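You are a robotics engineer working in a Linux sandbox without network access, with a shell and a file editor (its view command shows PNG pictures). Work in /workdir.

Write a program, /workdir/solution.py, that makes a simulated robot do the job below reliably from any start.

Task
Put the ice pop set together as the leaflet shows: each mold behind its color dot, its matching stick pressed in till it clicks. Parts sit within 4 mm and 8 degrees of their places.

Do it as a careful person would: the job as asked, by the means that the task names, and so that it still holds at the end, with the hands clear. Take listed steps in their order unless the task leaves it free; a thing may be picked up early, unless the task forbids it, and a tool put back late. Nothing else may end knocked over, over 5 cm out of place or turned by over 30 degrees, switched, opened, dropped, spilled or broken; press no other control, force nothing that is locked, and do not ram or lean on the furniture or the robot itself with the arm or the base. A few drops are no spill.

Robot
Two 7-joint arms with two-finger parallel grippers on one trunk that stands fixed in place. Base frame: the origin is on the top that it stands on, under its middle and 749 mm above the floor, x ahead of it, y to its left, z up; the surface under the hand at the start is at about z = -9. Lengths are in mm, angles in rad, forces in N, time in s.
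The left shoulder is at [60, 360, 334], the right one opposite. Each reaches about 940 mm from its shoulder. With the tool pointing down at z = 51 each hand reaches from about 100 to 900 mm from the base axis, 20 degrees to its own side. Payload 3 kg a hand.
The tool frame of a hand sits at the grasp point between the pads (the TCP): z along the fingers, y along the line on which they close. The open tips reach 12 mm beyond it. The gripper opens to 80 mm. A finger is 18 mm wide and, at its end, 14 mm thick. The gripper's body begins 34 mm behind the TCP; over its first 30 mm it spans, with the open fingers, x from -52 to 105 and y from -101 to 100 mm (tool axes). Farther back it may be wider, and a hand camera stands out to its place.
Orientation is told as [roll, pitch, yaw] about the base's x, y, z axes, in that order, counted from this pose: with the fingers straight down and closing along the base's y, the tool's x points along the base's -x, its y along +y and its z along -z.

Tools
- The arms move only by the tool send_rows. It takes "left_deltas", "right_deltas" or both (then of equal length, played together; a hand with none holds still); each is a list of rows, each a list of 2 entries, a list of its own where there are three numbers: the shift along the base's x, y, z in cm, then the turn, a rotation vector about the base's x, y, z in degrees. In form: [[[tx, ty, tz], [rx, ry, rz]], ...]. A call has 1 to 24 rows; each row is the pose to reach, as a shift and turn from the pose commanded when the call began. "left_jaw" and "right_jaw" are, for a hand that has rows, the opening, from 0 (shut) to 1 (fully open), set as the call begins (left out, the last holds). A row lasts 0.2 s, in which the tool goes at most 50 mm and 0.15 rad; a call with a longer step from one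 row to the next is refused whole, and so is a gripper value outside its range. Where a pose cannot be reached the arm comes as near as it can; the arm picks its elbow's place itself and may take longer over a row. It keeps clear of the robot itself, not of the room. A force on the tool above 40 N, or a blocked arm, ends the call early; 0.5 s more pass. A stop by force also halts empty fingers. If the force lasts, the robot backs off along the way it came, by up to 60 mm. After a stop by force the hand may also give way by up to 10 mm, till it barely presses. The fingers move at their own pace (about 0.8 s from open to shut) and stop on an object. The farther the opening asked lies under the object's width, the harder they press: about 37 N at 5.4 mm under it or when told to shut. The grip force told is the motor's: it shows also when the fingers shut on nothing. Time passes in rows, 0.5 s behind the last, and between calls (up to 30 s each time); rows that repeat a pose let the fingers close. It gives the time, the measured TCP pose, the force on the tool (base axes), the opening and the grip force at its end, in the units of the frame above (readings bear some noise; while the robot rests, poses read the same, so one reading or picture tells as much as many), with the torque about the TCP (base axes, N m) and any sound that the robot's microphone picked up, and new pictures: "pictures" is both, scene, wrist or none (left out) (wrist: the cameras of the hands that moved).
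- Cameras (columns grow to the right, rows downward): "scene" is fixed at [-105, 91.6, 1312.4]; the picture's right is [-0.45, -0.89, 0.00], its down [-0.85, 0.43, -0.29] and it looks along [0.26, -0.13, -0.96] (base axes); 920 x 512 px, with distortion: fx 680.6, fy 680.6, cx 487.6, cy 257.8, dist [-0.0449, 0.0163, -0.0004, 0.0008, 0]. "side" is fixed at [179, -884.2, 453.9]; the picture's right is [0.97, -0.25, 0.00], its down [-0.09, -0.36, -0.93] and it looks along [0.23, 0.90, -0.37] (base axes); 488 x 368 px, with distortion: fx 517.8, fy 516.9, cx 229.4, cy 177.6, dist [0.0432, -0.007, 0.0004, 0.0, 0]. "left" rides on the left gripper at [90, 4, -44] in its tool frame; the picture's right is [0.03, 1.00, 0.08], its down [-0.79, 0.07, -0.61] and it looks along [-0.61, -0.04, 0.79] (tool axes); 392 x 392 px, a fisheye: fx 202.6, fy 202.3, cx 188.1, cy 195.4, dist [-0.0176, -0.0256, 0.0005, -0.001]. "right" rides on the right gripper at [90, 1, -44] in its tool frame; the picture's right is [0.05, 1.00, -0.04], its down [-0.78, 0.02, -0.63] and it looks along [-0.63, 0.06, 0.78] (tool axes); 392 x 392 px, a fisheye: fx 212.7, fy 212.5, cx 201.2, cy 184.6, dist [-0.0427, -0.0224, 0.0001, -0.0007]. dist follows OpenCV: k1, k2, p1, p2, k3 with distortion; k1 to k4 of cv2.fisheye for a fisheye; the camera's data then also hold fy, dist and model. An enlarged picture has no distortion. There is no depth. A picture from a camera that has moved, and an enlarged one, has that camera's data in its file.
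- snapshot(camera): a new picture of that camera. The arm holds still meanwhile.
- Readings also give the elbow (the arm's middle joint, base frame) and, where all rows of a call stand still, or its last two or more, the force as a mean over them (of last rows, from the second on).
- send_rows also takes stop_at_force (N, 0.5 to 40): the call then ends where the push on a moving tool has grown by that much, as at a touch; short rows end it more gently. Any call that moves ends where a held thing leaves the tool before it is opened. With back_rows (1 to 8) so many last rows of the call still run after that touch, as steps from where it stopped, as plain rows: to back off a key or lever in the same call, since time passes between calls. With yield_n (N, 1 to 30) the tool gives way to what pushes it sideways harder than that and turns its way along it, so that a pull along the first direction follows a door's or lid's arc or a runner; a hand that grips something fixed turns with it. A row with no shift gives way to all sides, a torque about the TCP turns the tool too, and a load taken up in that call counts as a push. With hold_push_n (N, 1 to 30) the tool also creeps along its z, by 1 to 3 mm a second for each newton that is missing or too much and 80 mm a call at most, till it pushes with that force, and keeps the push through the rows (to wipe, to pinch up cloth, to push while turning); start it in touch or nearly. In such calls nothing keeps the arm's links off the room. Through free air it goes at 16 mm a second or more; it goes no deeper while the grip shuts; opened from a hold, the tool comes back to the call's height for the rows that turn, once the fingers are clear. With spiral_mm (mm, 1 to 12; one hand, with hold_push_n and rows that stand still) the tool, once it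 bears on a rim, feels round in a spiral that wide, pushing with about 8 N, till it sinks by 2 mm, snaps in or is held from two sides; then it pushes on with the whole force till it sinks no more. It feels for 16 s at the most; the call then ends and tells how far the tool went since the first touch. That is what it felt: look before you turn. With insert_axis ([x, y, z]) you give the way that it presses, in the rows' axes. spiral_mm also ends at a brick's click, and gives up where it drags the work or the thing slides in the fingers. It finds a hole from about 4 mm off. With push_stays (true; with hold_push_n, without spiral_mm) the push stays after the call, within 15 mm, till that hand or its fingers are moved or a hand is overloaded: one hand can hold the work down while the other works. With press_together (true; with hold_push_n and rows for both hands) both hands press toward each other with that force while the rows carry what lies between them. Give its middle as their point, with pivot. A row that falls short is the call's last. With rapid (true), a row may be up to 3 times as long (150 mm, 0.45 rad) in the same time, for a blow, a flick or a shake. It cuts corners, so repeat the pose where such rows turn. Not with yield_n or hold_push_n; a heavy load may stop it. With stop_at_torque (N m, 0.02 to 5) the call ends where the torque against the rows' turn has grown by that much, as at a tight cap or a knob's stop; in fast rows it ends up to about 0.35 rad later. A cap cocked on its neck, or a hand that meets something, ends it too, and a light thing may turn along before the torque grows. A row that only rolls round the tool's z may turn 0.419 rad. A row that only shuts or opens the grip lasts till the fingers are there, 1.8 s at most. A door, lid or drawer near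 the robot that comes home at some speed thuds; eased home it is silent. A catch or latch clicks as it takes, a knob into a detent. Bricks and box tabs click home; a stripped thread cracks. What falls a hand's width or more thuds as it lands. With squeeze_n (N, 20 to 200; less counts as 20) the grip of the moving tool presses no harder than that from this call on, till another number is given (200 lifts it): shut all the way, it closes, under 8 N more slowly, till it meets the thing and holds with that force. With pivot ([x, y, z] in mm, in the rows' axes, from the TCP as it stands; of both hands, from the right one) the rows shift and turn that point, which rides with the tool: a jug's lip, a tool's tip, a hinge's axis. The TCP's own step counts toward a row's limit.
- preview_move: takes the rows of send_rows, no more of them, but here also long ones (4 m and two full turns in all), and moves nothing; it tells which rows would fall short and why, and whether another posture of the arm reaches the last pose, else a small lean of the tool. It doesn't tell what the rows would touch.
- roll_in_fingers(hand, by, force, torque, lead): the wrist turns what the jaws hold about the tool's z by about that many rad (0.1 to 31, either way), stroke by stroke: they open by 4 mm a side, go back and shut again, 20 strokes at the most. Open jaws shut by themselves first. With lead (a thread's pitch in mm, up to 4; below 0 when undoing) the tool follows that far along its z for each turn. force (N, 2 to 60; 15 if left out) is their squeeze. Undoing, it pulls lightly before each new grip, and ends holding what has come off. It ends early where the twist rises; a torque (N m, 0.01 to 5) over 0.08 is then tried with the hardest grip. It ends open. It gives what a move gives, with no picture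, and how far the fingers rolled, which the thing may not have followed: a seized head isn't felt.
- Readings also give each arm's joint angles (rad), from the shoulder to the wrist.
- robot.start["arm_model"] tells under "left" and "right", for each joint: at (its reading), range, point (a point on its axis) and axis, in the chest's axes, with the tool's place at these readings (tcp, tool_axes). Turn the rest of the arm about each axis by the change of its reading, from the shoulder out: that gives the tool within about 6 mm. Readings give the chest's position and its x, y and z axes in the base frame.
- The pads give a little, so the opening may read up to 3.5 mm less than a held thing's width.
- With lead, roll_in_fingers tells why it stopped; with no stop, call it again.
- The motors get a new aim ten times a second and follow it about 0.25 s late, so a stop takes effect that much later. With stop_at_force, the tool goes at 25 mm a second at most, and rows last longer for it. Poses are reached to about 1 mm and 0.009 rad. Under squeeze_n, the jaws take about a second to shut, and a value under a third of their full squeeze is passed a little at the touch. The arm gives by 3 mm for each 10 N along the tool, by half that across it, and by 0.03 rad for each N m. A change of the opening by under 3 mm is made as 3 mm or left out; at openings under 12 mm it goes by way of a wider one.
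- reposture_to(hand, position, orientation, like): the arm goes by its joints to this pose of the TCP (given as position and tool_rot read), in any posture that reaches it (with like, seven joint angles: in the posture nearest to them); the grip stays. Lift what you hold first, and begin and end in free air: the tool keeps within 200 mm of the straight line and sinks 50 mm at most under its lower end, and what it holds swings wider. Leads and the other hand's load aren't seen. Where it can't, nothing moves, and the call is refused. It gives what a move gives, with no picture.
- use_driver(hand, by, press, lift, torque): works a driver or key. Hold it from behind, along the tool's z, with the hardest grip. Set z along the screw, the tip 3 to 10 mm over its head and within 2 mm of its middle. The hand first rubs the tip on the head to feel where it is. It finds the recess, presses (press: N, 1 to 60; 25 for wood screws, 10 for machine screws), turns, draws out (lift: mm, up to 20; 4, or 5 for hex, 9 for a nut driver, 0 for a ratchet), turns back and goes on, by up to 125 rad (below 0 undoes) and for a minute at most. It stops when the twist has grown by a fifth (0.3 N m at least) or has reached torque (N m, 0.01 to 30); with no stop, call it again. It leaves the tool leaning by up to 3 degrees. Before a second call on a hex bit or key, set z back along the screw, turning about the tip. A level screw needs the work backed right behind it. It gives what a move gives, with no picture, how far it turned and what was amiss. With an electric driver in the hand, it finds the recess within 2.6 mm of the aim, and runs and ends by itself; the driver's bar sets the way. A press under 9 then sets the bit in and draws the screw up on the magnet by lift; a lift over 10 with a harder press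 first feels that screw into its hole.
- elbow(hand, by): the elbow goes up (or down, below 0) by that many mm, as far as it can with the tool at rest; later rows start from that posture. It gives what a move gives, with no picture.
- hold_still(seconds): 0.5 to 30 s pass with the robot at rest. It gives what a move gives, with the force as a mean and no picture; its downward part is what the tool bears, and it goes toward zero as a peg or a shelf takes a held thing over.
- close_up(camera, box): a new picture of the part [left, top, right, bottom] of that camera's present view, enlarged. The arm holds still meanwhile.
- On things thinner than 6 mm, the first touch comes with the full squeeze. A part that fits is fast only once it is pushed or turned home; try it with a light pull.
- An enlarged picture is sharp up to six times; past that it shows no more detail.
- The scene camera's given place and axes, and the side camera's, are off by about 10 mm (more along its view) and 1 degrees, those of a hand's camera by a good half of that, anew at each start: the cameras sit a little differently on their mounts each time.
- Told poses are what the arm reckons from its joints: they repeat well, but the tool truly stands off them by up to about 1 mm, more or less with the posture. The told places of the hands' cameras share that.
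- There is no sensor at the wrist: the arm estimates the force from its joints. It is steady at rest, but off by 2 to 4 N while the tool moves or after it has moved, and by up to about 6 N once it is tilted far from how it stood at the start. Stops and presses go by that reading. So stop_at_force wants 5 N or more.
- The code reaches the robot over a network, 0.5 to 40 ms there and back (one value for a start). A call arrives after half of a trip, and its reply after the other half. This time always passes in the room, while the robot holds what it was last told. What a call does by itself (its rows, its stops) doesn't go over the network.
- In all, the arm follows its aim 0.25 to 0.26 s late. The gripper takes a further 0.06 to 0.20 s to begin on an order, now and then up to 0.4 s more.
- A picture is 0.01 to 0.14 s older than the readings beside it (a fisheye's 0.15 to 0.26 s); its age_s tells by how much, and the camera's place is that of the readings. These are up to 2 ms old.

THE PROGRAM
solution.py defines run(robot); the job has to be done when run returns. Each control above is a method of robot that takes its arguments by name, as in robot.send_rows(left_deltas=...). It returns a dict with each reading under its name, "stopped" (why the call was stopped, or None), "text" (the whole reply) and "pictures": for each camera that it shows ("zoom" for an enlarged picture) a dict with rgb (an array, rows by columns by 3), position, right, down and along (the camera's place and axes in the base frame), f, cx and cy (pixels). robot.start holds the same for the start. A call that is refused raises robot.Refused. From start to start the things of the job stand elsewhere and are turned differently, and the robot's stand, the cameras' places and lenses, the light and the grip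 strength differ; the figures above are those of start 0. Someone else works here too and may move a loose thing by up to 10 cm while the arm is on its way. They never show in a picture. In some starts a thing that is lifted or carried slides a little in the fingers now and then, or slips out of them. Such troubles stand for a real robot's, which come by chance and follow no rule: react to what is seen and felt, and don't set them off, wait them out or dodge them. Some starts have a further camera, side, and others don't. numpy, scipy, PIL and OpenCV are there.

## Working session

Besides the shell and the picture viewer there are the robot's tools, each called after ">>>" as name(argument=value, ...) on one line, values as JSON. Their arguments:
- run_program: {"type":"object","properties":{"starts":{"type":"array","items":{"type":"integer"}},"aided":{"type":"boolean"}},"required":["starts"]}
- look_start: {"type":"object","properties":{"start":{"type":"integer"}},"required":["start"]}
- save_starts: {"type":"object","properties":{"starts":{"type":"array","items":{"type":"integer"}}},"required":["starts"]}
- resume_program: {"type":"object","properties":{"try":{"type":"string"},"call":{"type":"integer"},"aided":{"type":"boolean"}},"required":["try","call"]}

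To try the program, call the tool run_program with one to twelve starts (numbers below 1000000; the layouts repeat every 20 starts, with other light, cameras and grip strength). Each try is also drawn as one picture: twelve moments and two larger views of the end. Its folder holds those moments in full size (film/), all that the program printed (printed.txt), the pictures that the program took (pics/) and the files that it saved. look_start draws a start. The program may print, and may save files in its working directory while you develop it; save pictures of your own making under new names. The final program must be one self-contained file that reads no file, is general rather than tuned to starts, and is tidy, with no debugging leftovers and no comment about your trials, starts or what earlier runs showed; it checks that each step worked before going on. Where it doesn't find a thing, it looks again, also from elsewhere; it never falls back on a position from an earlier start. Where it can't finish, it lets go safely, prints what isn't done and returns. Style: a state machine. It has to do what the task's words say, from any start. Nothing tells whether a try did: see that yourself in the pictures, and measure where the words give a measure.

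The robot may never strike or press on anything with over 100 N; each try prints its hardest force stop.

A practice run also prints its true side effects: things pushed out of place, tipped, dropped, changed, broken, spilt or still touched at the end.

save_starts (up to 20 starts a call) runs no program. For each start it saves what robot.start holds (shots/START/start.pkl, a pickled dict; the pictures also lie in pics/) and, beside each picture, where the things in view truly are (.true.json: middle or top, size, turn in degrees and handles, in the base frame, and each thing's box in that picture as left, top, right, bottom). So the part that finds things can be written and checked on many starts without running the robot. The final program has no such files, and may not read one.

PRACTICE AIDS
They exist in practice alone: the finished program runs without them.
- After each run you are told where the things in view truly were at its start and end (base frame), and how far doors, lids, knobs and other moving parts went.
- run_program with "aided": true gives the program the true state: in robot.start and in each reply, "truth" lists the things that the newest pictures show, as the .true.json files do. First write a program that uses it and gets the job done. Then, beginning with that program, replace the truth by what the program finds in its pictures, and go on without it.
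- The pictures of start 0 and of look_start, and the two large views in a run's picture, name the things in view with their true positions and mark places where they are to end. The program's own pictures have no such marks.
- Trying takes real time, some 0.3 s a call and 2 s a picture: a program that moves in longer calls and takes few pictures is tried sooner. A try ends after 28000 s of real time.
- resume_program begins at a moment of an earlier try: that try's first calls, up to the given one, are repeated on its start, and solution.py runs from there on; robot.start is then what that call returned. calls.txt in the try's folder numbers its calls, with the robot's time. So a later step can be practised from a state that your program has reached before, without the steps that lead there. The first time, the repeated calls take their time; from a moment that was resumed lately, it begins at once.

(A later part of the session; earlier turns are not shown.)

```bash
cd /workdir; cat dev/src/k_job.py
```

```text
# ---------------------------------------------------------------- the state machine

TOUCH, FIRM_PUSH = 8.0, 31.0
SQUEEZE = {"mold": 25, "stick": 200}
MOST_SETBACKS = 10
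EASY = 8.0  # a pick that costs less is taken without weighing others
# how far off its measured line a part is let in, after so many bumps against an edge
SIDESTEPS = 2 * np.array([0 * X, 0 * X, Y, -Y, X, -X])
# (yaw, roll, pitch, distance, squint) of a hand's views of a spot
VIEWPOINTS = ((50, 0, 0, 250, 40), (0, 0, 30, 250, 35), (0, 35, 0, 250, 30), (-75, 0, 0, 250, 40),
              (-90, 35, 0, 250, 18), (0, 0, 0, 300, 20), (100, 0, 0, 300, 20), (-40, 20, 15, 300, 30))


class State(Enum):
    CALIBRATE = auto()
    SURVEY = auto()
    CHOOSE = auto()
    SEARCH = auto()
    MAKE_ROOM = auto()
    APPROACH = auto()
    PICK = auto()
    ROUTE = auto()
    HAND_OVER = auto()
    LAY_DOWN = auto()
    CARRY = auto()
    SET_IN = auto()
    PRESS = auto()
    REALIGN = auto()
    CHECK = auto()
    INSPECT = auto()
    RECOVER = auto()
    FINISH = auto()
    DONE = auto()


class Job:
    """Each state is the method of its name, which returns the next state or raises a Setback."""

    def __init__(self, robot):
        self.rig = Rig(robot)
        self.mover = Mover(self.rig, lambda but: np.array([box(1500, 1500, (-100, 130))]))
        self.table = self.eyes = self.part = None
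        self.attempt = self.meeting = None
        self.watchers = []
        self.setbacks = 0
        self.shaken = False  # whether something has fallen since the stand was last looked over
        self.hemmed = None  # the part for which others are being laid aside
        # A refused call, and a view or plan that is too poor to reckon with, count as setbacks too.
        self.troubles = Setback, robot.Refused, ValueError, IndexError, cv2.error

    def run(self):
        state = State.CALIBRATE
        while state is not State.DONE:
            try:
                state = getattr(self, state.name.lower())()
            except self.troubles as trouble:
                print(f"{self.part or 'the set'}, {state.name.lower()}: {trouble}")
                state = self.after_setback(state)
        self.report()

    def after_setback(self, state):
        if state is State.FINISH:
            return State.DONE
        if state in (State.APPROACH, State.PICK) and self.attempt:
            self.part.failed.append(self.attempt)
        (self if self.part is None or state in (State.SURVEY, State.RECOVER) else self.part).setbacks += 1
        hopeless = self.setbacks >= MOST_SETBACKS or self.mover.hold and self.part.setbacks >= 2 * MOST_SETBACKS
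        return State.FINISH if hopeless else State.RECOVER

    def report(self):
        undone = [str(part) for part in self.table.parts if not part.placed] if self.table else ["the whole set"]
        if undone:
            print(f"Not done: {', '.join(undone)}.")
        else:
            print("All molds are in the stand and all sticks have clicked.")

    # ------------------------------------------------------------ steps that several states use

    def waiting(self):
        return [part for part in self.table.parts if not part.placed and part.setbacks < MOST_SETBACKS]

    def due(self):
        """The parts that are left of the leaflet's present step."""
        ready = [part for part in self.waiting() if part.kind == "mold" or self.table.twin(part).placed]
        return [part for part in ready if all(part.step <= other.step for other in ready)]

    def views_of(self, hand, spot, margin):
        """Yields views of a spot from those viewpoints that the hand can get to."""
        self.rig.open(hand, FULL_GAP)
        for yaw, roll, pitch, distance, squint in VIEWPOINTS:
            axes = turn(X, -SIDE[hand] * roll) @ turn(Y, pitch) @ turn(Z, SIDE[hand] * yaw) @ DOWN
            if self.mover.go(hand, [viewpoint(self.rig, hand, spot, axes, distance, squint)]):
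                self.rig.settle(hand)
                yield self.rig.look(hand, [spot], margin)

    def look_round(self, spot, margin, count):
        """So many views of a spot from different sides, or as many as the hands can get."""
        views = []
        for hand in sorted(HANDS, key=lambda hand: abs(norm(spot - self.rig.arms[hand].points[0]) - 600)):
            if len(views) < count:
                self.mover.park(OTHER[hand])
                views += itertools.islice(self.views_of(hand, spot, margin), count - len(views))
        return views

    def park_both(self):
        for hand in sorted(HANDS, key=lambda hand: -SIDE[hand] * self.rig.tool(hand)[1, 3]):
            self.mover.park(hand)

    def find_leaflet(self, level):
        view = self.rig.look("scene", np.r_[grid((300, 750), (-450, 450), [0]), grid([750], (-300, 300), [265])])
        return put(find_panel(view, LEAFLET_SHEET, shift(480, 0, level), 240, 40)[1], LEAFLET_BOXES)

    def first_sightings(self):
        """Yields what one view after another shows of the stand, the scene camera's first."""
        centre = np.array([320.0, 0, STAND_HEIGHT])
        yield sight_stand(self.rig.look("scene", grid((90, 560), (-250, 250), [30])), centre, 300)
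        for spot in centre + grid((-60, 60), (-100, 100), [0]):
            yield sight_stand(self.rig.look("scene", [spot], 200), spot, 220)
        for hand in HANDS:
            for view in self.views_of(hand, centre + 60 * SIDE[hand] * Y, 220):
                yield sight_stand(view, centre, 300)
            self.mover.park(hand)

    def holds(self, hand, grasp):
        return max(grasp.width - 7, 1.0) < self.rig.gap(hand) < grasp.width + 4

    def check_hold(self):
        if not self.holds(self.mover.hold.hand, self.mover.hold.grasp):
            raise Setback("it left the fingers")

    def held_pose(self):
        return self.rig.tool(self.mover.hold.hand) @ self.mover.hold.held

    def measure_hold(self, cameras):
        self.check_hold()
        middle = carry(self.held_pose(), self.part.shape.middle)
        if not self.eyes.measure_hold(self.mover.hold, [self.rig.look(name, [middle], 62) for name in cameras]):
            raise Setback("it doesn't sit in the fingers as it should")

    def seated_tool(self):
        return nearest_way_round(self.table.seat(self.part), self.held_pose()) @ inv(self.mover.hold.held)

    def seats(self):
        return [self.table.seat(self.part) @ turn(Z, way) for way in (0, 180)]

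    def post_watcher(self):
        hand = self.mover.hold.hand
        self.watchers = [hand, OTHER[hand]] if self.mover.watch(self.table.seat(self.part)) else [hand]
        self.rig.settle(self.watchers[-1])

    def watch(self, place, margin):
        """The views of a place that the working hand and the watching one have."""
        views, hold = [self.rig.look(name, [place[:3, 3]], margin) for name in self.watchers], self.mover.hold
        for view in views if hold else []:
            view.blinds = joined([view.blinds, put(self.rig.tool(hold.hand), padded(hold.boxes, 1.5))])
        return views

    def see_mold(self, views):
        """Sees where exactly the held stick's mold is, and tells whether it stands upright in its slot."""
        mold = self.table.twin(self.part)
        place, support = self.eyes.refit(mold, self.table.seat(mold), views, SLOTTED, 4)
        if support > 0.75:
            self.table.note(mold, place)
            mold.placed = True
        return support > 0.75

    def let_go(self):
        """Opens the hand that holds the part and draws it clear."""
        hold = self.mover.hold
        gaps = hold.grasp.width + np.arange(22, 9, -3)
        fingers = put(self.rig.tool(hold.hand), np.array([finger_boxes(gap) for gap in gaps]))
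        room = clearance(fingers, self.table.obstacles())
        self.table.note(self.part, self.held_pose())
        self.mover.hold = None
        self.rig.open(hold.hand, gaps[np.argmax(room >= min(room[-1], 3))])
        self.rig.slide(hold.hand, self.rig.aim(hold.hand) @ shift(z=-20), pace=10)
        self.rig.slide(hold.hand, shift(z=LIFT - 20) @ self.rig.aim(hold.hand), rest=2)

    def put_down_here(self):
        """Lowers the held part straight down till it touches something, and lets go of it."""
        hand = self.mover.hold.hand
        drop = corners(put(self.rig.tool(hand), self.mover.riding(hand)))[:, 2].min() - self.table.level
        self.rig.slide(hand, shift(z=-drop) @ self.rig.tool(hand), pace=4, stop_at_force=6)
        self.let_go()

    def reach_for(self):
        self.attempt = None
        pick = self.mover.plan_pick(self.part, self.part.pose, self.table.seat(self.part))
        if pick.hand is None:
            raise Setback("no hand can get at it")
        self.attempt = pick
        self.mover.park(OTHER[pick.hand])
        self.rig.open(pick.hand, pick.grasp.opening)
        self.mover.travel(pick.hand, self.part.pose @ pick.grasp.tool @ shift(z=-pick.lift), pick.posture)
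        return pick.hand, pick.grasp

    def look_again(self, view, reach):
        """Corrects the part's pose by a new view; raises a Setback if it isn't within reach of where it was."""
        place, support = self.eyes.refit(self.part, self.part.pose, [view], reach=min(reach, 8))
        if support < 0.5 or not within(place, self.part.pose, reach, 1.3 * reach):
            self.table.lose(self.part)
            raise Setback("it isn't where it was")
        self.table.note(self.part, place)

    def neighbour_to_remove(self, part):
        """The loose part near this one whose removal gives a hand the most room at it."""
        table = self.table
        near = [other for other in table.parts if other is not part and other.pose is not None
                and norm(other.middle - part.middle) < 160 and other.setbacks < MOST_SETBACKS
                and not table.in_stand(other if other.kind == "stick" else table.twin(other))]
        near.sort(key=lambda other: (not self.mover.fitting_grasps(part, part.pose, [other]),
                                     norm(other.middle - part.middle)))
        for other in near:
            if np.isfinite(self.mover.plan_pick(other, other.pose, table.seat(other)).cost):
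                return other
        part.setbacks += MOST_SETBACKS // 2
        raise Setback("no hand can get at it")

    def accept(self, part, place):
        """Notes where a part is seen, and whether it is done with that."""
        seat = self.table.seat(part)
        part.placed = (part.kind == "mold" or part.clicked) and within(nearest_way_round(place, seat), seat, 5, 7)
        self.table.note(part, seat if part.placed else place)
        if part.placed and part.kind == "stick":
            self.accept(self.table.twin(part), seat)

    def verify(self, part, views):
        """Raises a Setback unless the part is seen in its seat."""
        place = self.eyes.at_seat(part, views)
        if place is None:
            self.table.lose(part)
            raise Setback(f"the {part} isn't in its place")
        self.accept(part, place)
        if not part.placed:
            raise Setback(f"the {part} doesn't sit right")

    # ------------------------------------------------------------ the states

    def calibrate(self):
        """Finds the stand, and from its dots how the cameras truly sit."""
        rig, mover = self.rig, self.mover
        rig.forget_calibration()
        for hand in HANDS:
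            rig.slide(hand, shift(z=max(350 - rig.tool(hand)[2, 3], 0)) @ rig.tool(hand))
        self.park_both()
        leaflet = padded(self.find_leaflet(0), 25)
        mover.obstacles = lambda but: joined([leaflet, [box(1500, 1500, (-100, 115))]])
        first = next(filter(None, self.first_sightings()), None)
        if first is None:
            raise Setback("the stand is not to be seen")
        stand, scale = lay_over(DOTS, first.places)
        shots = [("scene", None, first)] if first.view.name == "scene" else []
        for hand in HANDS:
            mover.park(OTHER[hand])
            views = self.views_of(hand, stand[:3, 3], 110)
            sightings = (sight_stand(view, stand[:3, 3], 150, first.hues) for view in views)
            own = [(hand, rig.twists(hand), seen) for seen in itertools.islice(filter(None, sightings), 4)]
            if len(own) < 3:
                raise Setback(f"the {hand} hand's camera saw too little of the stand")
            shots += own
        stand, scale, rig.mounts, rig.offsets, miss = calibrate(shots, stand, scale)
        if miss > 0.25:
            raise Setback("the views of the stand disagree")
        hues = {}
        for name in rig.whites:
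            own = [seen for camera, _, seen in shots if camera == name] or [first]
            rig.whites[name] = np.median([seen.white for seen in own], axis=0)
            shifts = [(seen.hues - first.hues + 180) % 360 - 180 for seen in own if len(seen.slots) == len(SLOTS)]
            hues[name] = first.hues + np.median(shifts or [0.0], axis=0)
        self.table = Table(stand, scale, name_colors(first.hues))
        self.eyes = Eyes(rig, self.table, hues)
        mover.obstacles = self.table.obstacles
        self.table.leaflet = leaflet
        return State.SURVEY

    def survey(self):
        """Looks over the whole table with the arms out of the way.  What has moved is to be looked at closely."""
        table, eyes = self.table, self.eyes
        self.park_both()
        table.leaflet = self.find_leaflet(table.level)
        if not eyes.find_stand(self.rig.look("scene", [table.stand[:3, 3]], 230)):
            hand = OTHER[self.mover.hold.hand] if self.mover.hold else HANDS[0]
            if not any(map(eyes.find_stand, self.views_of(hand, table.stand[:3, 3], 220))):
                raise Setback("the stand is not to be seen")
            self.mover.park(hand)
        centres = [np.array([340.0, y, 0]) for y in (260, -260)]
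        views = [self.rig.look("scene", centre + grid((-270, 270), (-310, 310), [30])) for centre in centres]

        def unmoved(part):
            place, support = eyes.refit(part, part.pose, views)
            return support > 0.4 and within(place, part.pose, 8, 15)

        def spot(part):
            finds = (eyes.spot(part, view, centre, 400) for view, centre in zip(views, centres))
            return max(finds, key=lambda found: found[1])

        held = self.mover.hold and self.mover.hold.part
        missed = [part for part in table.parts
                  if part is not held and (part.pose is None or not (table.in_stand(part) or unmoved(part)))]
        # The surest go first, so that a patch of color is not taken for both a mold and its stick.
        for part in sorted(missed, key=lambda part: -spot(part)[1]):
            place, _ = spot(part)
            if place is not None:
                (table.note if part.pose is None and not part.hints else table.lose)(part, place)
        eyes.find_tray(views[0])
        return State.ROUTE if held else State.CHOOSE

    def choose(self):
        """Takes up the easiest of the parts that are due or, if all are hemmed in, makes room."""
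        table = self.table
        self.part = next((part for part in self.waiting() if part.pose is None), None)
        if self.part:
            return State.SEARCH
        if self.shaken or not self.due():
            return State.INSPECT
        strays = [stray for part in self.due() for stray in table.in_the_way(part) if stray in self.waiting()]
        wanted = strays + [part for part in self.due() if not (strays and table.in_the_way(part))]
        if self.hemmed in self.waiting():
            strays = wanted = [self.hemmed]

        @functools.cache
        def cost(part):
            return self.mover.plan_pick(part, part.pose, table.seat(part)).cost + part.setbacks

        easy = (part for part in wanted if cost(part) < (np.inf if part in strays else EASY))
        self.part = next(easy, None) or min(strays or wanted, key=cost)
        return State.APPROACH if np.isfinite(cost(self.part)) else State.MAKE_ROOM

    def make_room(self):
        """Pushes a part that no hand can grasp into the open, from its side, or else takes a neighbour away."""
        rig, mover, table, part = self.rig, self.mover, self.table, self.part
        part.setbacks += 1
        push = mover.plan_push(part, table.seat(part), table.level)
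        if push is None:
            self.hemmed, self.part = part, self.neighbour_to_remove(part)
            return State.APPROACH
        hand, start, end, posture = push
        mover.park(OTHER[hand])
        rig.shut(hand, SQUEEZE["mold"])
        mover.travel(hand, shift(z=LIFT) @ start, posture)
        rig.slide(hand, shift(z=55) @ start, pace=20)
        table.lose(part, end @ inv(start) @ part.pose)
        if not rig.slide(hand, start, pace=3, stop_at_force=6):
            rig.slide(hand, shift(z=2) @ rig.tool(hand))
        if not within(start, rig.tool(hand), 7, 5):
            raise Setback("the fingers didn't get down beside it")
        rig.slide(hand, end @ inv(start) @ rig.aim(hand), pace=4, stop_at_force=12)
        rig.slide(hand, shift(*5 * unit((start - end)[:3, 3])) @ rig.aim(hand))
        rig.slide(hand, shift(z=LIFT) @ rig.aim(hand), pace=20)
        return State.CHOOSE

    def search(self):
        """Looks for a lost part with the hands' cameras, from several sides at each spot, the likeliest first."""
        table = self.table
        kin = [other.middle for other in self.waiting() if other.kind == self.part.kind and other.pose is not None]
        spots = self.part.hints[:3] or [np.median(kin or [table.stand[:3, 3]], axis=0)]
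        spots += sorted(grid((200, 400, 600), (-400, -200, 0, 200, 400), [0]), key=lambda spot: norm(spot - spots[0]))
        for spot in spots:
            for _ in range(2):
                spot = np.r_[spot[:2], table.level + 50]
                place, support = self.eyes.locate(self.part, self.look_round(spot, 170, 5), spot)
                if support < 0.4:
                    break
                middle = carry(place, self.part.shape.middle)
                if support > (0.6 if norm((middle - spot)[:2]) < 70 else 0.8):
                    self.accept(self.part, place)
                    return State.CHOOSE
                spot = middle
        self.part.setbacks += MOST_SETBACKS // 2
        raise Setback("it is nowhere to be seen")

    def approach(self):
        """Brings a hand over the part and takes a close look at it and its neighbours."""
        part, table = self.part, self.table
        hand, _ = self.reach_for()
        self.attempt = None
        self.rig.settle(hand)
        view = self.rig.look(hand, [part.middle], 110)
        loose = [other for other in table.parts if other.pose is not None and not other.placed]
        for other in loose:
            if other is not part and norm(other.middle - part.middle) < 130:
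                place, support = self.eyes.refit(other, other.pose, [view])
                if support > 0.65:
                    table.note(other, place)
        self.look_again(view, 12)
        return State.PICK

    def pick(self):
        """Looks once more from just above the part, grasps it and lifts it."""
        part, rig = self.part, self.rig
        hand, grasp = self.reach_for()
        if not rig.slide(hand, part.pose @ grasp.tool @ shift(z=-50), rest=2):
            raise Setback("the hand didn't get down to it")
        self.look_again(rig.look(hand, [part.middle], 65), 5)
        place, tool = part.pose, part.pose @ grasp.tool
        self.table.lose(part)
        rig.slide(hand, tool @ shift(z=-38))
        rig.slide(hand, tool, pace=8, stop_at_force=TOUCH)
        # Fingers that have met the tray's rim may be deep enough for a shallower grasp.
        grasp = min((other for other in part.grasps if other.opening == grasp.opening),
                    key=lambda other: sum(apart(place @ other.tool, rig.tool(hand))))
        tool = place @ grasp.tool
        if not within(tool, rig.tool(hand), 3.5, 4):
            raise Setback("the fingers didn't get round it")
        rig.shut(hand, SQUEEZE[part.kind])
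        if not self.holds(hand, grasp):
            rig.open(hand, grasp.opening)
            raise Setback("the fingers didn't get hold of it")
        self.mover.hold, part.failed = Hold(hand, part, grasp, inv(grasp.tool)), []
        if part is self.hemmed:
            self.hemmed = None
        if self.table.in_its_mold(part, place):
            return State.REALIGN
        rig.slide(hand, shift(z=25) @ tool, pace=10)
        rig.slide(hand, shift(z=self.attempt.lift) @ tool, pace=20)
        return State.ROUTE

    def route(self):
        """Decides how the held part gets on: to its seat, into the other hand, or down on the table."""
        mover, hold, part = self.mover, self.mover.hold, self.part
        self.check_hold()
        wanted = part in self.due() and self.hemmed not in self.waiting()
        if wanted and hold.grasp.top and mover.plan_set_down(self.seats(), HOVER):
            return State.CARRY
        tops, sides = (takeovers(part, inv(hold.held), self.rig.gap(hold.hand), top) for top in (True, False))
        taker, seat = OTHER[hold.hand], self.table.seat(part)
        self.meeting = wanted and mover.plan_handover(
            [grasp for grasp in tops if mover.setting_in(taker, part, grasp, seat) < DETOUR])
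        if not self.meeting and not mover.plan_set_down(mover.free_places(self.table.level), LIFT):
            part.setbacks += 1
            if part.setbacks < 2 * MOST_SETBACKS:
                self.meeting = mover.plan_handover(sides) or mover.plan_handover(tops)
        return State.HAND_OVER if self.meeting else State.LAY_DOWN

    def hand_over(self):
        """Passes the part to the other hand in mid-air."""
        rig, mover, hold = self.rig, self.mover, self.mover.hold
        place, grasp, giver_posture, taker_posture = self.meeting
        giver, taker = hold.hand, OTHER[hold.hand]
        mover.park(taker)
        mover.travel(giver, place @ inv(hold.held), giver_posture)
        self.check_hold()
        rig.open(taker, grasp.opening)
        mover.travel(taker, place @ grasp.tool @ shift(z=-70), taker_posture)
        rig.settle(taker)
        self.measure_hold(HANDS)
        tool = self.held_pose() @ grasp.tool
        if not within(tool, place @ grasp.tool, 25, 20):
            raise Setback("it has shifted in the fingers")
        rig.slide(taker, tool @ shift(z=-40))
        if not rig.slide(taker, tool, pace=8, stop_at_force=TOUCH):
            raise Setback("the other hand didn't get to it")
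        rig.shut(taker, SQUEEZE[self.part.kind])
        if not self.holds(taker, grasp):
            rig.open(taker, grasp.opening)
            raise Setback("the other hand didn't get hold of it")
        mover.hold = Hold(taker, self.part, grasp, inv(grasp.tool))
        rig.open(giver, hold.grasp.width + 16)
        rig.slide(giver, rig.aim(giver) @ shift(z=-80), pace=20, rest=2)
        self.measure_hold(HANDS)
        return State.ROUTE

    def lay_down(self):
        """Lays the part on an open spot, if possible one where it is easy to grasp anew."""
        mover, hold, part = self.mover, self.mover.hold, self.part
        options = mover.plan_set_down(mover.free_places(self.table.level), LIFT)
        if not options:
            raise Setback("there is no place to lay it down")
        good = (option for option in options if mover.plan_pick(part, option[0], self.table.seat(part)).cost < DETOUR)
        place, posture = next(good, options[0])
        tool = place @ inv(hold.held)
        mover.park(OTHER[hold.hand])
        mover.travel(hold.hand, shift(z=LIFT) @ tool, posture)
        self.rig.slide(hold.hand, shift(z=45) @ tool, pace=20)
        self.rig.slide(hold.hand, shift(z=1) @ tool, pace=4, stop_at_force=6)
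        self.check_hold()
        self.let_go()
        part.setbacks += 1
        return State.CHOOSE

    def carry(self):
        """Takes the part over its seat and sees where the stand is now."""
        hold, stand = self.mover.hold, self.table.stand
        seat, posture = self.mover.plan_set_down(self.seats(), HOVER)[0]
        self.mover.park(OTHER[hold.hand])
        self.mover.travel(hold.hand, shift(z=HOVER) @ seat @ inv(hold.held), posture)
        self.check_hold()
        self.post_watcher()
        if not self.eyes.refit_stand(self.watch(stand, 125)):
            raise Setback("the stand isn't where it was")
        return State.SET_IN if within(stand, self.table.stand, 5, 4) else State.ROUTE

    def set_in(self):
        """Lowers a mold into its slot, or a stick's blade into its mold."""
        rig, hand, part = self.rig, self.mover.hold.hand, self.part
        self.measure_hold(self.watchers)
        if part.kind == "stick":
            views = self.watch(self.table.seat(part), 60)
            if not self.see_mold(views):
                self.verify(self.table.twin(part), views)
        entry, depth = (55, -1) if part.kind == "mold" else (70, 42)
        aside = self.table.stand[:3, :3] @ SIDESTEPS[part.bumps % len(SIDESTEPS)]
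        rig.slide(hand, shift(z=HOVER - 20) @ self.seated_tool(), pace=10)
        goal = shift(z=depth) @ self.seated_tool()
        if rig.slide(hand, shift(*aside + entry * Z) @ self.seated_tool(), pace=10, stop_at_force=TOUCH):
            rig.slide(hand, goal, pace=5, stop_at_force=TOUCH)
        self.check_hold()
        if not within(goal, rig.tool(hand), 6, 5):
            self.measure_hold(self.watchers)
            if not within(shift(z=depth) @ self.seated_tool(), rig.tool(hand), 4, 5):
                part.bumps += 1
                raise Setback("it met something on its way in")
        if part.kind == "stick":
            return State.PRESS
        self.let_go()
        return State.CHECK

    def press(self):
        """Presses the stick, a little farther each time, till it has clicked and bears on the rim."""
        rig, hand, part = self.rig, self.mover.hold.hand, self.part
        home, clicks = self.seated_tool(), rig.clicks
        rig.slide(hand, shift(z=4) @ home, pace=4, stop_at_force=TOUCH)
        for height in np.arange((rig.tool(hand) - home)[2, 3] - 2, -30, -2):
            enough = FIRM_PUSH / 2 if rig.clicks > clicks else FIRM_PUSH
            if not rig.slide(hand, shift(z=height) @ home, rest=1) or rig.force(hand)[2] > enough:
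                break
        part.clicked |= rig.clicks > clicks
        rig.slide(hand, shift(z=0.5) @ rig.tool(hand), pace=5)
        if part.clicked:
            self.let_go()
            return State.CHECK
        part.setbacks += 1
        if part.setbacks >= MOST_SETBACKS:
            raise Setback("it doesn't click")
        return State.REALIGN

    def realign(self):
        """Eases a stick just off its mold's rim, so little that a mold which comes along stays in its slot."""
        rig, hand = self.rig, self.mover.hold.hand
        self.check_hold()
        rig.slide(hand, shift(z=12) @ rig.tool(hand), pace=5)
        self.post_watcher()
        self.measure_hold(self.watchers)
        self.see_mold(self.watch(self.table.seat(self.part), 60))
        rig.slide(hand, shift(z=14) @ self.seated_tool(), pace=3, stop_at_force=TOUCH)
        return State.PRESS

    def check(self):
        """Looks whether the part sits as it should."""
        self.verify(self.part, self.watch(self.table.seat(self.part), 65))
        return State.CHOOSE

    def inspect(self):
        """Looks over all that has been put together."""
        self.shaken = False
        views = self.look_round(self.table.stand[:3, 3] + SEAT_HEIGHT * Z, 125, 4)
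        if not (views and self.eyes.refit_stand(views)):
            raise Setback("the stand isn't where it was")
        for part in self.table.parts:
            if part.placed and (part.kind == "stick" or not self.table.twin(part).placed):
                self.part = part
                self.verify(part, views)
        self.part = None
        return State.CHOOSE if self.due() else State.FINISH

    def recover(self):
        """Draws both hands clear, and has the table looked at anew."""
        rig, hold = self.rig, self.mover.hold
        for hand in HANDS:
            rig.settle(hand)
        if hold and not self.holds(hold.hand, hold.grasp):
            self.table.lose(hold.part, self.held_pose())
            self.mover.hold, self.shaken = None, True
        elif hold and self.table.in_its_mold(hold.part, self.held_pose()):
            self.put_down_here()
        hold = self.mover.hold
        for hand in sorted(HANDS, key=self.mover.carries):
            if apart(*map(rig.tool, HANDS))[0] < 90:
                rig.slide(hand, rig.tool(hand) @ shift(z=-70), pace=15)
            rise = (self.table.level if self.table else 0) + (210 if hold else 160) - rig.tool(hand)[2, 3]
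            if rise > 0:
                rig.slide(hand, shift(z=rise) @ rig.tool(hand), pace=15)
        return State.SURVEY if self.table else State.CALIBRATE

    def finish(self):
        """Puts down what is still held and takes both hands clear."""
        if self.mover.hold:
            with contextlib.suppress(*self.troubles):
                self.lay_down()
        if self.mover.hold:
            self.put_down_here()
        self.park_both()
        return State.DONE


def run(robot):
    Job(robot).run()
```

```bash
cd /workdir; awk '{ $1="";$2="";$3=""; print }' runs/037_start110/calls.txt | sort | uniq -c | sort -rn | head -20; ls runs/037_start110/pics | wc -l;  ls runs/037_start110/pics | head -8; cat dev/resume.sh; cat dev/w_log.py; cat dev/vw.py; cat dev/pr.sh
```

```text
    414    send_rows
    160    close_up
    149    reposture_to
328
000_left.json
000_left.png
000_right.json
000_right.png
000_scene.json
000_scene.png
000_side.json
000_side.png
#!/bin/bash
# usage: resume.sh RUN CALL_STATE [extras]  -> builds solution.py that resumes there
cd /workdir; r=$1; c=$2; shift; shift
echo "RESUME='$(base64 -w0 runs/$r/s/$c.pkl)'" > dev/w_res.py; dev/build.sh dev/w_log.py "$@" dev/w_res.py


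# ======================= DEV WRAPPER =======================
import builtins, pickle, time, os
np.set_printoptions(precision=1,suppress=True,linewidth=170)
_LOG=open('log.txt','w'); _G={'n':0,'truth':{},'job':None}
os.makedirs('v',exist_ok=True)
def log(*a):
    _LOG.write('%6.1f '%(_G['job'].rig.reading['t'] if _G['job'] else 0)+' '.join(map(str,a))+'\n'); _LOG.flush()
def print(*a):
    log('PRINT',*a); _G['p']=_G.get('p',0)+1
    if a[0].startswith(('Not done','All molds')): builtins.print(_G['p']-1,'setbacks;',*a)
    elif _G['p']>=CAP: _G['job'].setbacks=99
CAP=10
def _wrap(cls,name,after=None,before=None):
    f=getattr(cls,name)
    def g(self,*a,**k):
        if before: before(self,*a,**k)
        r=f(self,*a,**k)
        if after:
            try: after(self,r,*a,**k)
            except Exception as e: log('HOOKERR',name,repr(e))
        return r
    setattr(cls,name,g)
for _s in State:
    if _s is not State.DONE: _wrap(Job,_s.name.lower(),before=lambda self,n=_s.name:(log('==',n,self.part,'call',_G['calls']),_dump(self,n)))
class _Robot:
    def __init__(s,r): s.r=r; s.start=r.start; s.Refused=r.Refused; _G['calls']=0
    def __getattr__(s,n):
        def f(**k):
            _G['calls']+=1
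            try: o=getattr(s.r,n)(**k)
            except s.r.Refused as e: log('REFUSED',n,e); raise
            _G['last']=n
            if n in('close_up','snapshot'): _G['truth']={t['name']:t for t in o.get('truth') or []}
            return o
        return f
def _note(self,r,hand,aim,o):
    extra=[l for l in o['text'].split('\n') if not l.startswith(('t:','left_','right_','chest','left joints','right joints','stops so far','head pan'))]
    if not r or extra or _G['last']!='reposture_to' and (norm(self.force(hand))>6 or o[hand+'_grasp_force']>5):
        log('   ',_G['last'][:4],hand,self.told_tool(hand)[:3,3],'off',(self.told_tool(hand)-aim)[:3,3],'gap',self.gap(hand),'F',self.force(hand),'' if r else 'NOT REACHED',o['stopped'] or '',extra or '')
_wrap(Rig,'note',_note)
def _swing(self,r,hand,goal,q):
    if abs(self.posture(hand)-q).max()>0.3: log('    posture off',hand,q,self.posture(hand))
_wrap(Rig,'swing',_swing)
def _look(self,v,name,*a,**k):
    _G['n']+=1; v.n=_G['n']; v.truth=_G['truth']; j=_G['job']; tb=j.table; h=j.mover.hold
    pickle.dump(dict(name=name,png=cv2.imencode('.png',(v.rgb*self.whites[name]).round().astype('u1'))[1],f=v.focal,cx=v.middle[0],cy=v.middle[1],camera=v.camera,white=self.whites[name],blinds=v.blinds,truth=v.truth,
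        tools={x:self.tool(x) for x in HANDS},hold=h and (h.hand,str(h.part),h.held),part=str(j.part),
        table=tb and dict(stand=tb.stand,scale=tb.scale,leaflet=tb.leaflet,tray=tb.tray,hues=j.eyes.hues,parts=[(p.color,p.pose,p.home,p.placed) for p in tb.parts])),open('v/%03d.pkl'%v.n,'wb'))
_wrap(Rig,'look',_look)
def _err(part,place,view):
    t=view.truth.get(f'{part.color} ice pop {part.kind}')
    return '' if not t or place is None else 'ERR %s tilt %.0f/%d'%(carry(place,part.shape.middle)-t['centre'],np.degrees(np.arccos(np.clip(place[2,2],-1,1))),t['tilt'])
_fit=fit
def fit(shape,guess,sights,*a,**k):
    r=_fit(shape,guess,sights,*a,**k); _G.setdefault('sup',[]).append(round(float(r[1]),2)); _G['views']=[s.view for s in sights]; return r
def _sup(): return _G.pop('sup',[])
_wrap(Eyes,'refit',lambda s,r,part,guess,views,*a,**k:log('  refit',part,[v.n for v in views],_sup(),np.array(apart(guess,r[0])),_err(part,r[0],views[0])))
def _found(tag):
    def f(s,r,part,views,*a,**k):
        views=views if isinstance(views,list) else [views]
        log('  '+tag,part,[v.n for v in views],max(_sup(),default=0),round(r[1],2),*([carry(r[0],part.shape.middle),_err(part,r[0],views[0])] if r[0] is not None else [None]))
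    return f
_wrap(Eyes,'spot',_found('spot')); _wrap(Eyes,'locate',_found('locate'))
_wrap(Mover,'plan_push',lambda s,r,part,*a:log('  drag',part,r and (r[0],r[1][:3,3],r[2][:3,3],r[1][:3,2].round(2).tolist())))
def _dump(j,n):
    if not j.table or n not in('CHOOSE','RECOVER','SEARCH','MAKE_ROOM','SURVEY'): return
    t,r,h=j.table,j.rig,j.mover.hold; ix=lambda p:None if p is None else t.parts.index(p)
    os.makedirs('s',exist_ok=True)
    pickle.dump(dict(state=n,n=_G['n'],calls=_G['calls'],drops=_G.get('drops',0),start=_G['start'],reading={k:v for k,v in r.reading.items() if k not in('pictures','truth')},
      rig=dict(aims=r.aims,clicks=r.clicks,mounts=r.mounts,whites=r.whites,offsets=r.offsets),
      table=dict(stand=t.stand,scale=t.scale,leaflet=t.leaflet,tray=t.tray,tray_frame=t.tray_frame),colors=[p.color for p in t.parts[:6]],
      parts=[dict(pose=p.pose,home=p.home,placed=p.placed,clicked=p.clicked,setbacks=p.setbacks,hints=p.hints) for p in t.parts],
      hues=j.eyes.hues,part=ix(j.part),hold=h and (h.hand,ix(h.part),h.part.grasps.index(h.grasp),h.held),parked=j.mover.parked,
      job=dict(watchers=j.watchers,setbacks=j.setbacks,shaken=j.shaken)),open('s/%d_%s.pkl'%(_G['calls'],n),'wb'))
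def _restore(robot,d):
    rb=_Robot(robot); rb.start=_G['start']=d['start']; j=Job(rb); _G.update(n=d['n'],calls=d['calls'],drops=99)
    j.rig.reading.update(d['reading']); vars(j.rig).update(d['rig'])
    t=j.table=Table(d['table']['stand'],d['table']['scale'],d['colors']); vars(t).update(d['table'])
    for p,q in zip(t.parts,d['parts']): vars(p).update(q)
    j.eyes=Eyes(j.rig,t,d['hues']); j.mover.obstacles=t.obstacles; j.mover.parked=d['parked']; vars(j).update(d['job'])
    j.part=None if d['part'] is None else t.parts[d['part']]; h=d['hold']
    if h: j.mover.hold=Hold(h[0],t.parts[h[1]],t.parts[h[1]].grasps[h[2]],h[3])
    j.calibrate=lambda:State[d['state']]
    return j
RESUME=None
def _mh(s,r,hold,views):
    d=hold.held@hold.grasp.tool; log('  hold',hold.hand,[v.n for v in _G['views']],_sup(),d[:3,3],np.degrees(spin(d)),_err(hold.part,s.rig.tool(hold.hand)@hold.held,_G['views'][0]))
_wrap(Eyes,'measure_hold',_mh)
def _st(s,r,view):
    view=view[0] if isinstance(view,list) else view
    t=view.truth.get('ice pop stand'); S=s.table.stand
    log('  stand',view.n,r,_sup(),S[:3,3],round(np.degrees(spin(S)[2]),1),t and ('TRUE',t['centre'][:2],t['yaw']) or '')
_wrap(Eyes,'refit_stand',_st); _wrap(Eyes,'find_stand',_st)
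_wrap(Mover,'plan_pick',lambda s,r,part,place,seat:log('  plan',part,'cost %.1f'%r.cost,r.hand,r.grasp and ('z %.0f w %.0f open %.0f tilt %.0f lift %d'%(r.grasp.tool[2,3],r.grasp.width,r.grasp.opening,np.degrees(np.arccos(min(1,-(place@r.grasp.tool)[2,2]))),r.lift)),r.posture))
_wrap(Mover,'watch',lambda s,r,seat:log('  watch',r,(s.rig.camera(OTHER[s.hold.hand])-seat)[:3,3]@s.rig.tool(s.hold.hand)[:3,:3]))
_cal=calibrate
def calibrate(*a):
    r=_cal(*a); log('  calibrated',[n[0]+str(len(s.slots)) for n,_,s in a[0]],r[0][:3,3],round(r[1],3),'rms %.3f'%r[4]); return r
def run(robot):
    t=time.process_time()
    if RESUME: _G['job']=_restore(robot,pickle.loads(__import__('base64').b64decode(RESUME)))
    else:
        _G['start']={k:v for k,v in robot.start.items() if k not in('pictures','truth')}
        _G['start']['pictures']={n:{**p,'rgb':np.zeros(p['rgb'].shape[:2]+(0,),'u1')} for n,p in robot.start['pictures'].items()}
        _G['job']=Job(_Robot(robot))
    _G['job'].run(); log('cpu',round(time.process_time()-t),'pictures',_G['n'],'calls',_G['calls'])
"""load dumped views: import vw; v,tb,eyes=vw.load('011_start6',12)"""
import sys,pickle,types
sys.path.insert(0,'/workdir/dev')
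from core import *
import core
np.set_printoptions(precision=2,suppress=True,linewidth=170)
def load(run,n):
    d=pickle.load(open(f'/workdir/runs/{run}/v/{n:03d}.pkl','rb'))
    rgb=cv2.imdecode(d['png'],1)
    v=View(d['name'],dict(rgb=rgb,f=d['f'],cx=d['cx'],cy=d['cy']),d['camera'],d['white'],d['blinds']); v.d=d; v.raw=rgb; v.n=n
    t=d['table']; tb=eyes=None
    if t:
        tb=Table(t['stand'],t['scale'],[p[0] for p in t['parts'][:6]]); tb.leaflet=t['leaflet']; tb.tray=t['tray']
        for p,q in zip(tb.parts,t['parts']):
            p.pose,p.home,p.placed=q[1:4]
        eyes=Eyes(None,tb,t['hues'])
        tb.by={str(p):p for p in tb.parts}
    return v,tb,eyes
def draw(v,items,size=640,crop=None):
    im=v.raw[...,::-1].copy(); k=size/max(im.shape[:2]); x0=y0=0
    if crop is not None:
        px=v.pixels(np.array(crop[0])); r=crop[1]*v.focal/v.depth(np.array(crop[0]))
        x0,y0=px-r; k=size/(2*r)
        im=cv2.warpAffine(im,np.array([[k,0,-k*x0],[0,k,-k*y0]]),(size,size),flags=cv2.INTER_CUBIC)
    else: im=cv2.warpAffine(im,np.array([[k,0,0],[0,k,0.]]),(size,size),flags=cv2.INTER_AREA)
    for shape,place,col in items:
        if place is None: continue
        pts,_=outline(v,[carry(place,p) for p in shape.pieces],200)
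        for p in (v.pixels(pts)-(x0,y0))*k:
            if abs(p).max()<5000: cv2.circle(im,tuple(np.round(p*8).astype(int)),6,col,-1,cv2.LINE_AA,3)
    cv2.putText(im,f"{v.n} {v.name} {v.d['part']}",(4,16),0,0.55,(255,0,255),2)
    return im
def show(ims,cols=3,out='/workdir/dev/v.jpg'):
    ims=list(ims); cols=min(cols,len(ims))
    while len(ims)%cols: ims.append(np.zeros_like(ims[0]))
    cv2.imwrite(out,np.vstack([np.hstack(ims[i:i+cols]) for i in range(0,len(ims),cols)]),[1,88])
def known(v,tb):
    if not tb: return []
    it=[(p.shape,p.pose,(0,0,0)) for p in tb.parts]+[(tb.plate,tb.stand,(255,0,0))]
    h=v.d['hold']
    if h: it.append((tb.by[h[1]].shape,v.d['tools'][h[0]]@h[2],(255,255,0)))
    return it
if __name__=='__main__':
    run=sys.argv[1]; ims=[]; a=[x for x in sys.argv[2:] if x.isdigit()]
    for n in a:
        v,tb,e=load(run,int(n)); ims.append(draw(v,[] if 'raw' in sys.argv else known(v,tb),800 if len(a)<3 else 520 if len(a)<7 else 400))
    show(ims,2 if len(a) in(2,4) else 3 if len(a)<7 else 4)
#!/bin/bash
for d in "$@"; do echo "--- $d"; grep "PRINT\|DROP\|HOOKERR" /workdir/runs/$d/log.txt | awk '{t=$1; $1=""; if ($0==p) {n++} else { if (p!="") print t0, p, (n>1?"x"n:""); p=$0; n=1; t0=t } } END {print t0,p}' | sed 's/ PRINT//' | cut -c1-110; done
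```

```bash
cd /workdir; cat dev/src/h_rig.py; cat dev/src/j_eyes.py
```

```text
# ---------------------------------------------------------------- driving the robot

class Setback(Exception):
    """A step didn't work out; the text says how."""


class Rig:
    """The robot's controls in terms of calibrated poses."""

    def __init__(self, robot):
        self.robot = robot
        self.reading = dict(robot.start)
        chest = pose(np.transpose(self.reading["chest axes"]), self.reading["chest position"])
        self.arms = {hand: Arm(self.reading["arm_model"][hand], chest, SIDE[hand]) for hand in HANDS}
        self.lenses = {name: self.reading["pictures"].get(name) or robot.snapshot(camera=name)["pictures"][name]
                       for name in ("scene",) + HANDS}
        self.aims = {hand: self.told_tool(hand) for hand in HANDS}
        self.brackets = {hand: inv(self.aims[hand]) @ told_camera(self.lenses[hand]) for hand in HANDS}
        side = [picture["position"] for name, picture in self.reading["pictures"].items() if name == "side"]
        self.fixtures = joined([MAST, *([capsule(top, top - 900 * Z, 60)] for top in side)])
        self.clicks = 0
        self.forget_calibration()

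    def forget_calibration(self):
        self.mounts = {name: np.eye(4) for name in self.lenses}
        self.whites = {name: np.ones(3) for name in self.lenses}
        self.offsets = {hand: np.zeros(7) for hand in HANDS}

    def posture(self, hand):
        return np.array(self.reading[hand + "_joint angles"])

    def gap(self, hand):
        return self.reading[hand + "_finger_gap"]

    def force(self, hand):
        return np.array(self.reading[hand + "_wrist_force"])

    def told_tool(self, hand):
        axes = Rotation.from_euler("xyz", self.reading[hand + "_tool_rot"]).as_matrix()
        return pose(axes, self.reading[hand + "_position"]) @ DOWN

    def twists(self, hand, posture=None):
        return self.arms[hand].twists((self.posture(hand) if posture is None else posture)[None])[0][0]

    def sag(self, hand, posture=None):
        """What turns a told pose of this arm into the true one."""
        return nudge(self.twists(hand, posture) @ self.offsets[hand])

    def tool(self, hand):
        return self.sag(hand) @ self.told_tool(hand)

    def camera(self, name, told=None):
        if name not in HANDS:
            return told_camera(self.lenses[name]) @ self.mounts[name]
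        told = self.told_tool(name) @ self.brackets[name] if told is None else told
        return self.sag(name) @ told @ self.mounts[name]

    def look(self, name, points, margin=0.0):
        """An enlarged picture of the points and a margin round them."""
        lens = self.lenses[name]
        local = carry(inv(self.camera(name)), points).reshape(-1, 1, 3) + margin * np.array([X, -X, Y, -Y])
        pixels = raw_pixels(lens, local.reshape(-1, 3))
        size = np.array(lens["rgb"].shape[1::-1])
        low = np.clip(pixels.min(0), 0, size - 30)
        high = np.clip(pixels.max(0), low + 30, size)
        picture = self.robot.close_up(camera=name, box=[int(v) for v in (*low, *high)])["pictures"]["zoom"]
        blinds = [put(self.tool(hand), joined([finger_boxes(self.gap(hand)), PALM])) for hand in HANDS]
        blinds += [put(self.tool(hand), HAND_CAMERA) for hand in HANDS if hand != name]
        return View(name, picture, self.camera(name, told_camera(picture)), self.whites[name], joined(blinds))

    def note(self, hand, aim, reply):
        self.reading.update(reply)
        heard = " ".join(line for line in reply["text"].splitlines() if line.startswith("heard"))
        self.clicks += "snap" in heard or "click" in heard
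        reached = not reply["stopped"] and "out of reach" not in reply["text"]
        self.aims[hand] = aim if reached else self.told_tool(hand)
        if "left the tool" in reply["text"]:
            raise Setback("it left the fingers")
        return reached

    def rows(self, hand, aim, pace):
        travel = (aim - self.aims[hand])[:3, 3]
        swing = np.degrees(spin(aim @ inv(self.aims[hand])))
        count = int(np.clip(np.ceil(max(norm(travel) / pace, norm(swing) / 7)), 1, 18))
        return [[(travel * k / count / 10).tolist(), (swing * k / count).tolist()] for k in range(1, count + 1)]

    def slide(self, hand, goal, pace=30.0, rest=0, **options):
        """Moves the tool straight to a pose, by `pace` a row, and rests there.  Tells whether it got there."""
        aim = inv(self.sag(hand)) @ goal
        rows = self.rows(hand, aim, pace)
        return self.note(hand, aim, self.robot.send_rows(**{hand + "_deltas": rows + rows[-1:] * rest}, **options))

    def aim(self, hand):
        return self.sag(hand) @ self.aims[hand]

    def settle(self, hand):
        self.slide(hand, self.aim(hand), rest=1)

    def open(self, hand, gap):
        self.slide(hand, self.aim(hand), rest=2, **{hand + "_jaw": min(gap / FULL_GAP, 1.0)})

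    def shut(self, hand, squeeze):
        """Shuts the fingers gently, then as hard as asked."""
        for newtons, rest in ((20, 4), (squeeze, 2)):
            self.slide(hand, self.aim(hand), rest=rest, squeeze_n=newtons, **{hand + "_jaw": 0.0})

    def swing(self, hand, goal, posture):
        """Moves the arm by its joints to a pose.  Tells whether it got there."""
        aim = inv(self.sag(hand, posture)) @ goal
        angles = Rotation.from_matrix((aim @ DOWN)[:3, :3]).as_euler("xyz")
        return self.note(hand, aim, self.robot.reposture_to(
            hand=hand, position=aim[:3, 3].tolist(), orientation=angles.tolist(), like=posture.tolist()))


# ---------------------------------------------------------------- looking for things

# How far a fit may shift (mm) and turn (rad) a thing, by how it is taken to sit.
RESTING = (15, 15, 0.3, 0.005, 0.005, 0.4)
UPRIGHT = (15, 15, 15, 0.005, 0.005, 0.4)
SLOTTED = (1, 1, 0.01, 1e-4, 1e-4, 0.03)
LOOSE = (15, 15, 15, 0.4, 0.4, 0.4)
PINCHED = (6, 0.7, 6, 0.06, 0.25, 0.03)
PINCHED_SQUARE = (6, 0.7, 6, 0.02, 0.003, 0.02)


class Eyes:
    """Turns views into poses of the things on the table and in the hands."""

    def __init__(self, rig, table, hues):
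        self.rig, self.table, self.hues = rig, table, hues

    def sight(self, view, part):
        twin, usual = self.table.twin(part), HUES[part.color]
        hue = usual + 0.4 * ((self.hues[view.name][part.slot] - usual + 180) % 360 - 180)
        leeway = 7 if part.color in ("red", "orange", "yellow") else 15
        return Sight(view, view.tint(hue, leeway), self.table.screens([part, twin]),
                     joined([]) if twin.pose is None else put(twin.pose, padded(twin.shape.boxes, -0.5)))

    def refit(self, part, guess, views, spread=RESTING, reach=8.0):
        sights = [self.sight(view, part) for view in views]
        return fit(part.shape, guess, sights, shift(*carry(guess, part.shape.middle)), spread, reach)

    def patches(self, sight, centre, reach):
        decoys = joined([self.table.leaflet, MAST, sight.alike])
        return find_patches(sight, np.r_[centre[:2], self.table.level + 15], reach, decoys)

    def spot(self, part, view, centre, reach):
        """From one view, the pose of a part that rests in a plain way near a spot, or None, and its score."""
        sight, shape = self.sight(view, part), part.shape
        guesses = []
        for patch, rest in itertools.product(self.patches(sight, centre, reach)[:16], shape.rests):
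            places = [flat_pose(0, 0, self.table.level, yaw) @ rest for yaw in range(0, 360, 15)]
            odds = 1.0 if rest is shape.rests[0] else 0.88
            guesses += [(odds * overlap, guess) for overlap, guess in guess_poses(shape, [patch], places)]
        best = None, 0.62
        for overlap, guess in sorted(guesses, key=lambda guess: -guess[0])[:8]:
            place, support = fit(shape, guess, [sight], shift(*carry(guess, shape.middle)), RESTING, 6)
            best = max(best, (place, (2 * overlap + support) / 3), key=lambda found: found[1])
        return best

    def locate(self, part, views, centre):
        """From several views, the pose of a part that lies anyhow near a spot, or None, and how well it fits."""
        sights, shape = [self.sight(view, part) for view in views], part.shape
        patches = [self.patches(sight, centre, 260)[:4] for sight in sights]
        pairs = [pair for two in itertools.combinations(patches, 2) for pair in itertools.product(*two)
                 if crossing(pair)[1] < 12]
        places = [turn(Z, yaw) @ rest for rest in shape.rests for yaw in range(0, 360, 15)]
        guesses = [guess for pair in pairs for guess in guess_poses(shape, pair, places)]

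        def best_of(starts):
            fits = (fit(shape, start, sights, shift(*carry(start, shape.middle)), LOOSE, 10, 80) for start in starts)
            return max(fits, key=lambda found: found[1], default=(None, 0.0))

        place, _ = best_of(guess for _, guess in sorted(guesses, key=lambda guess: -guess[0])[:24])
        if place is None:
            return None, 0.0
        return best_of(place @ shift(*shape.middle + along * Z) @ turn(X, flip) @ shift(*-shape.middle)
                       for flip, along in grid((0, 180), (0, -14, 14)))

    def at_seat(self, part, views):
        """The pose of a part that is seen in or on its seat, upright or leaning in the slot, or None."""
        pivot, best = shift(z=-SEAT_HEIGHT * self.table.scale), (None, 0.5)
        for lean, spread, enough in ((0, UPRIGHT, 0.8), (0, LOOSE, 0.7), (14, LOOSE, 0.7), (-14, LOOSE, 0.7)):
            guess = self.table.seat(part) @ pivot @ turn(X, lean) @ inv(pivot)
            found = self.refit(part, guess, views, spread if len(views) > 1 else RESTING, 6)
            best = max(best, found, key=lambda one: one[1])
            if best[1] > enough:
                break
        return best[0]

    def measure_hold(self, hold, views):
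        """Sees how the part sits in the fingers, and tells whether it is there.  One view can't tell its lean."""
        tool = self.rig.tool(hold.hand)
        sights = [self.sight(view, hold.part) for view in views]
        leans, spread = ((0, 15, -15, 30, -30), PINCHED) if len(views) > 1 else ((0,), PINCHED_SQUARE)
        best = None, 0.0
        for sunk, lean in itertools.product((0, 10), leans):
            guess = tool @ shift(*(-sunk * tool[2, :3] * (1, 0, 1))) @ turn(Y, lean) @ hold.held
            found = fit(hold.part.shape, guess, sights, tool, spread, 6)
            if found[1] > best[1] + 0.1:
                best = found
            if best[1] > 0.8:
                break
        if best[1] > 0.5:
            hold.held = inv(tool) @ best[0]
        return best[1] > 0.5

    def find_tray(self, view):
        """Finds the tray near where it was or, the first time, round the molds."""
        table = self.table
        molds = [part.middle for part in table.parts if part.kind == "mold" and part.pose is not None]
        if molds:
            guess = shift(*np.median(molds, 0)[:2], table.level) if table.tray_frame is None else table.tray_frame
            finds = (find_panel(view, TRAY_RIM, guess, reach, 45, 0.1) for reach in (50, 130))
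            score, frame, scale = max(finds, key=lambda found: found[0])
            if score > 0.5:
                table.note_tray(frame, scale)

    def refit_stand(self, views):
        """Corrects the stand's pose by the outline of its top plate.  Tells whether that was found."""
        table = self.table
        screens, base = joined([table.part_boxes(), table.board()]), put(table.stand, scaled(STAND_BASE, table.scale))
        sights = [Sight(view, view.paleness(), screens, base) for view in views]
        place, support = fit(table.plate, table.stand, sights, table.stand, (8, 8, 0.1, 1e-3, 1e-3, 0.1), 10)
        if support > 0.6:
            table.note_stand(place)
        return support > 0.6

    def find_stand(self, view):
        """Finds the stand, which may have been moved: by its dots, by its outline, or as a pale panel nearby."""
        table = self.table
        seen = sight_stand(view, table.stand[:3, 3], 250, self.hues[view.name])
        if seen:
            table.note_stand(lay_over(DOTS[seen.slots], seen.places)[0])
            return True
        if self.refit_stand([view]):
            return True
        score, place, _ = find_panel(view, STAND_RIM * table.scale, table.stand, 130, 80)
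        if score > 0.5:
            table.note_stand(place)
        return score > 0.5
```

```bash
cd /workdir; ls runs/037_start119/pics | sed -n 9,16p; ls runs/037_start119/pics | tail -3; cat runs/037_start119/pics/$(ls runs/037_start119/pics | grep json | sed -n 8p) | head -c 700; echo; grep -n close_up runs/037_start119/calls.txt | awk '$2>380 && $2<900 {printf "%s:%s ", $1, $2}'; echo; grep -c . runs/037_start110/calls.txt; tail -3 runs/037_start110/calls.txt
```

```text
006_zoom.json
006_zoom.png
007_zoom.json
007_zoom.png
014_zoom.json
014_zoom.png
018_zoom.json
018_zoom.png
927_zoom.png
931_zoom.json
931_zoom.png
{"position": [370.9, -63.7, 298.6], "right": [0.0003, 0.9977, -0.0672], "down": [0.9988, 0.0031, 0.0497], "along": [0.0499, -0.0672, -0.9965], "f": 406.2, "cx": 166.9, "cy": 178.7, "age_s": 0.165}
227:227:386.0 228:228:386.0 235:235:398.0 236:236:398.0 237:237:398.1 238:238:398.1 245:245:408.7 246:246:408.7 251:251:416.6 252:252:417.0 253:253:417.2 254:254:417.3 258:258:447.4 261:261:453.3 273:273:471.2 274:274:471.2 281:281:480.8 282:282:480.8 289:289:492.9 290:290:493.0 291:291:493.0 292:292:493.0 299:299:503.4 300:300:503.4 305:305:529.3 309:309:533.4 320:320:548.5 321:321:548.5 322:322:548.6 323:323:548.6 330:330:559.2 331:331:559.2 337:337:568.1 338:338:568.5 339:339:568.7 340:340:568.7 344:344:599.7 348:348:607.9 365:365:657.6 369:369:662.0 381:381:680.9 382:382:680.9 389:389:690.5 390:390:690.5 397:397:703.4 398:398:703.4 399:399:703.5 400:400:703.5 407:407:713.9 408:408:713.9 413:413:752.3 416:416:772.9 433:433:810.0 437:437:816.5 449:449:835.0 450:450:835.0 457:457:844.3 458:458:844.4 465:465:857.0 466:466:857.1 467:467:857.1 468:468:857.1 475:475:867.5 476:476:867.5 482:482:878.2 483:483:878.5 484:484:878.7 485:485:878.8 490:490:889.3 494:494:893.3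 
723
721 974.4 s close_up
722 976.8 s reposture_to
723 979.2 s reposture_to
```

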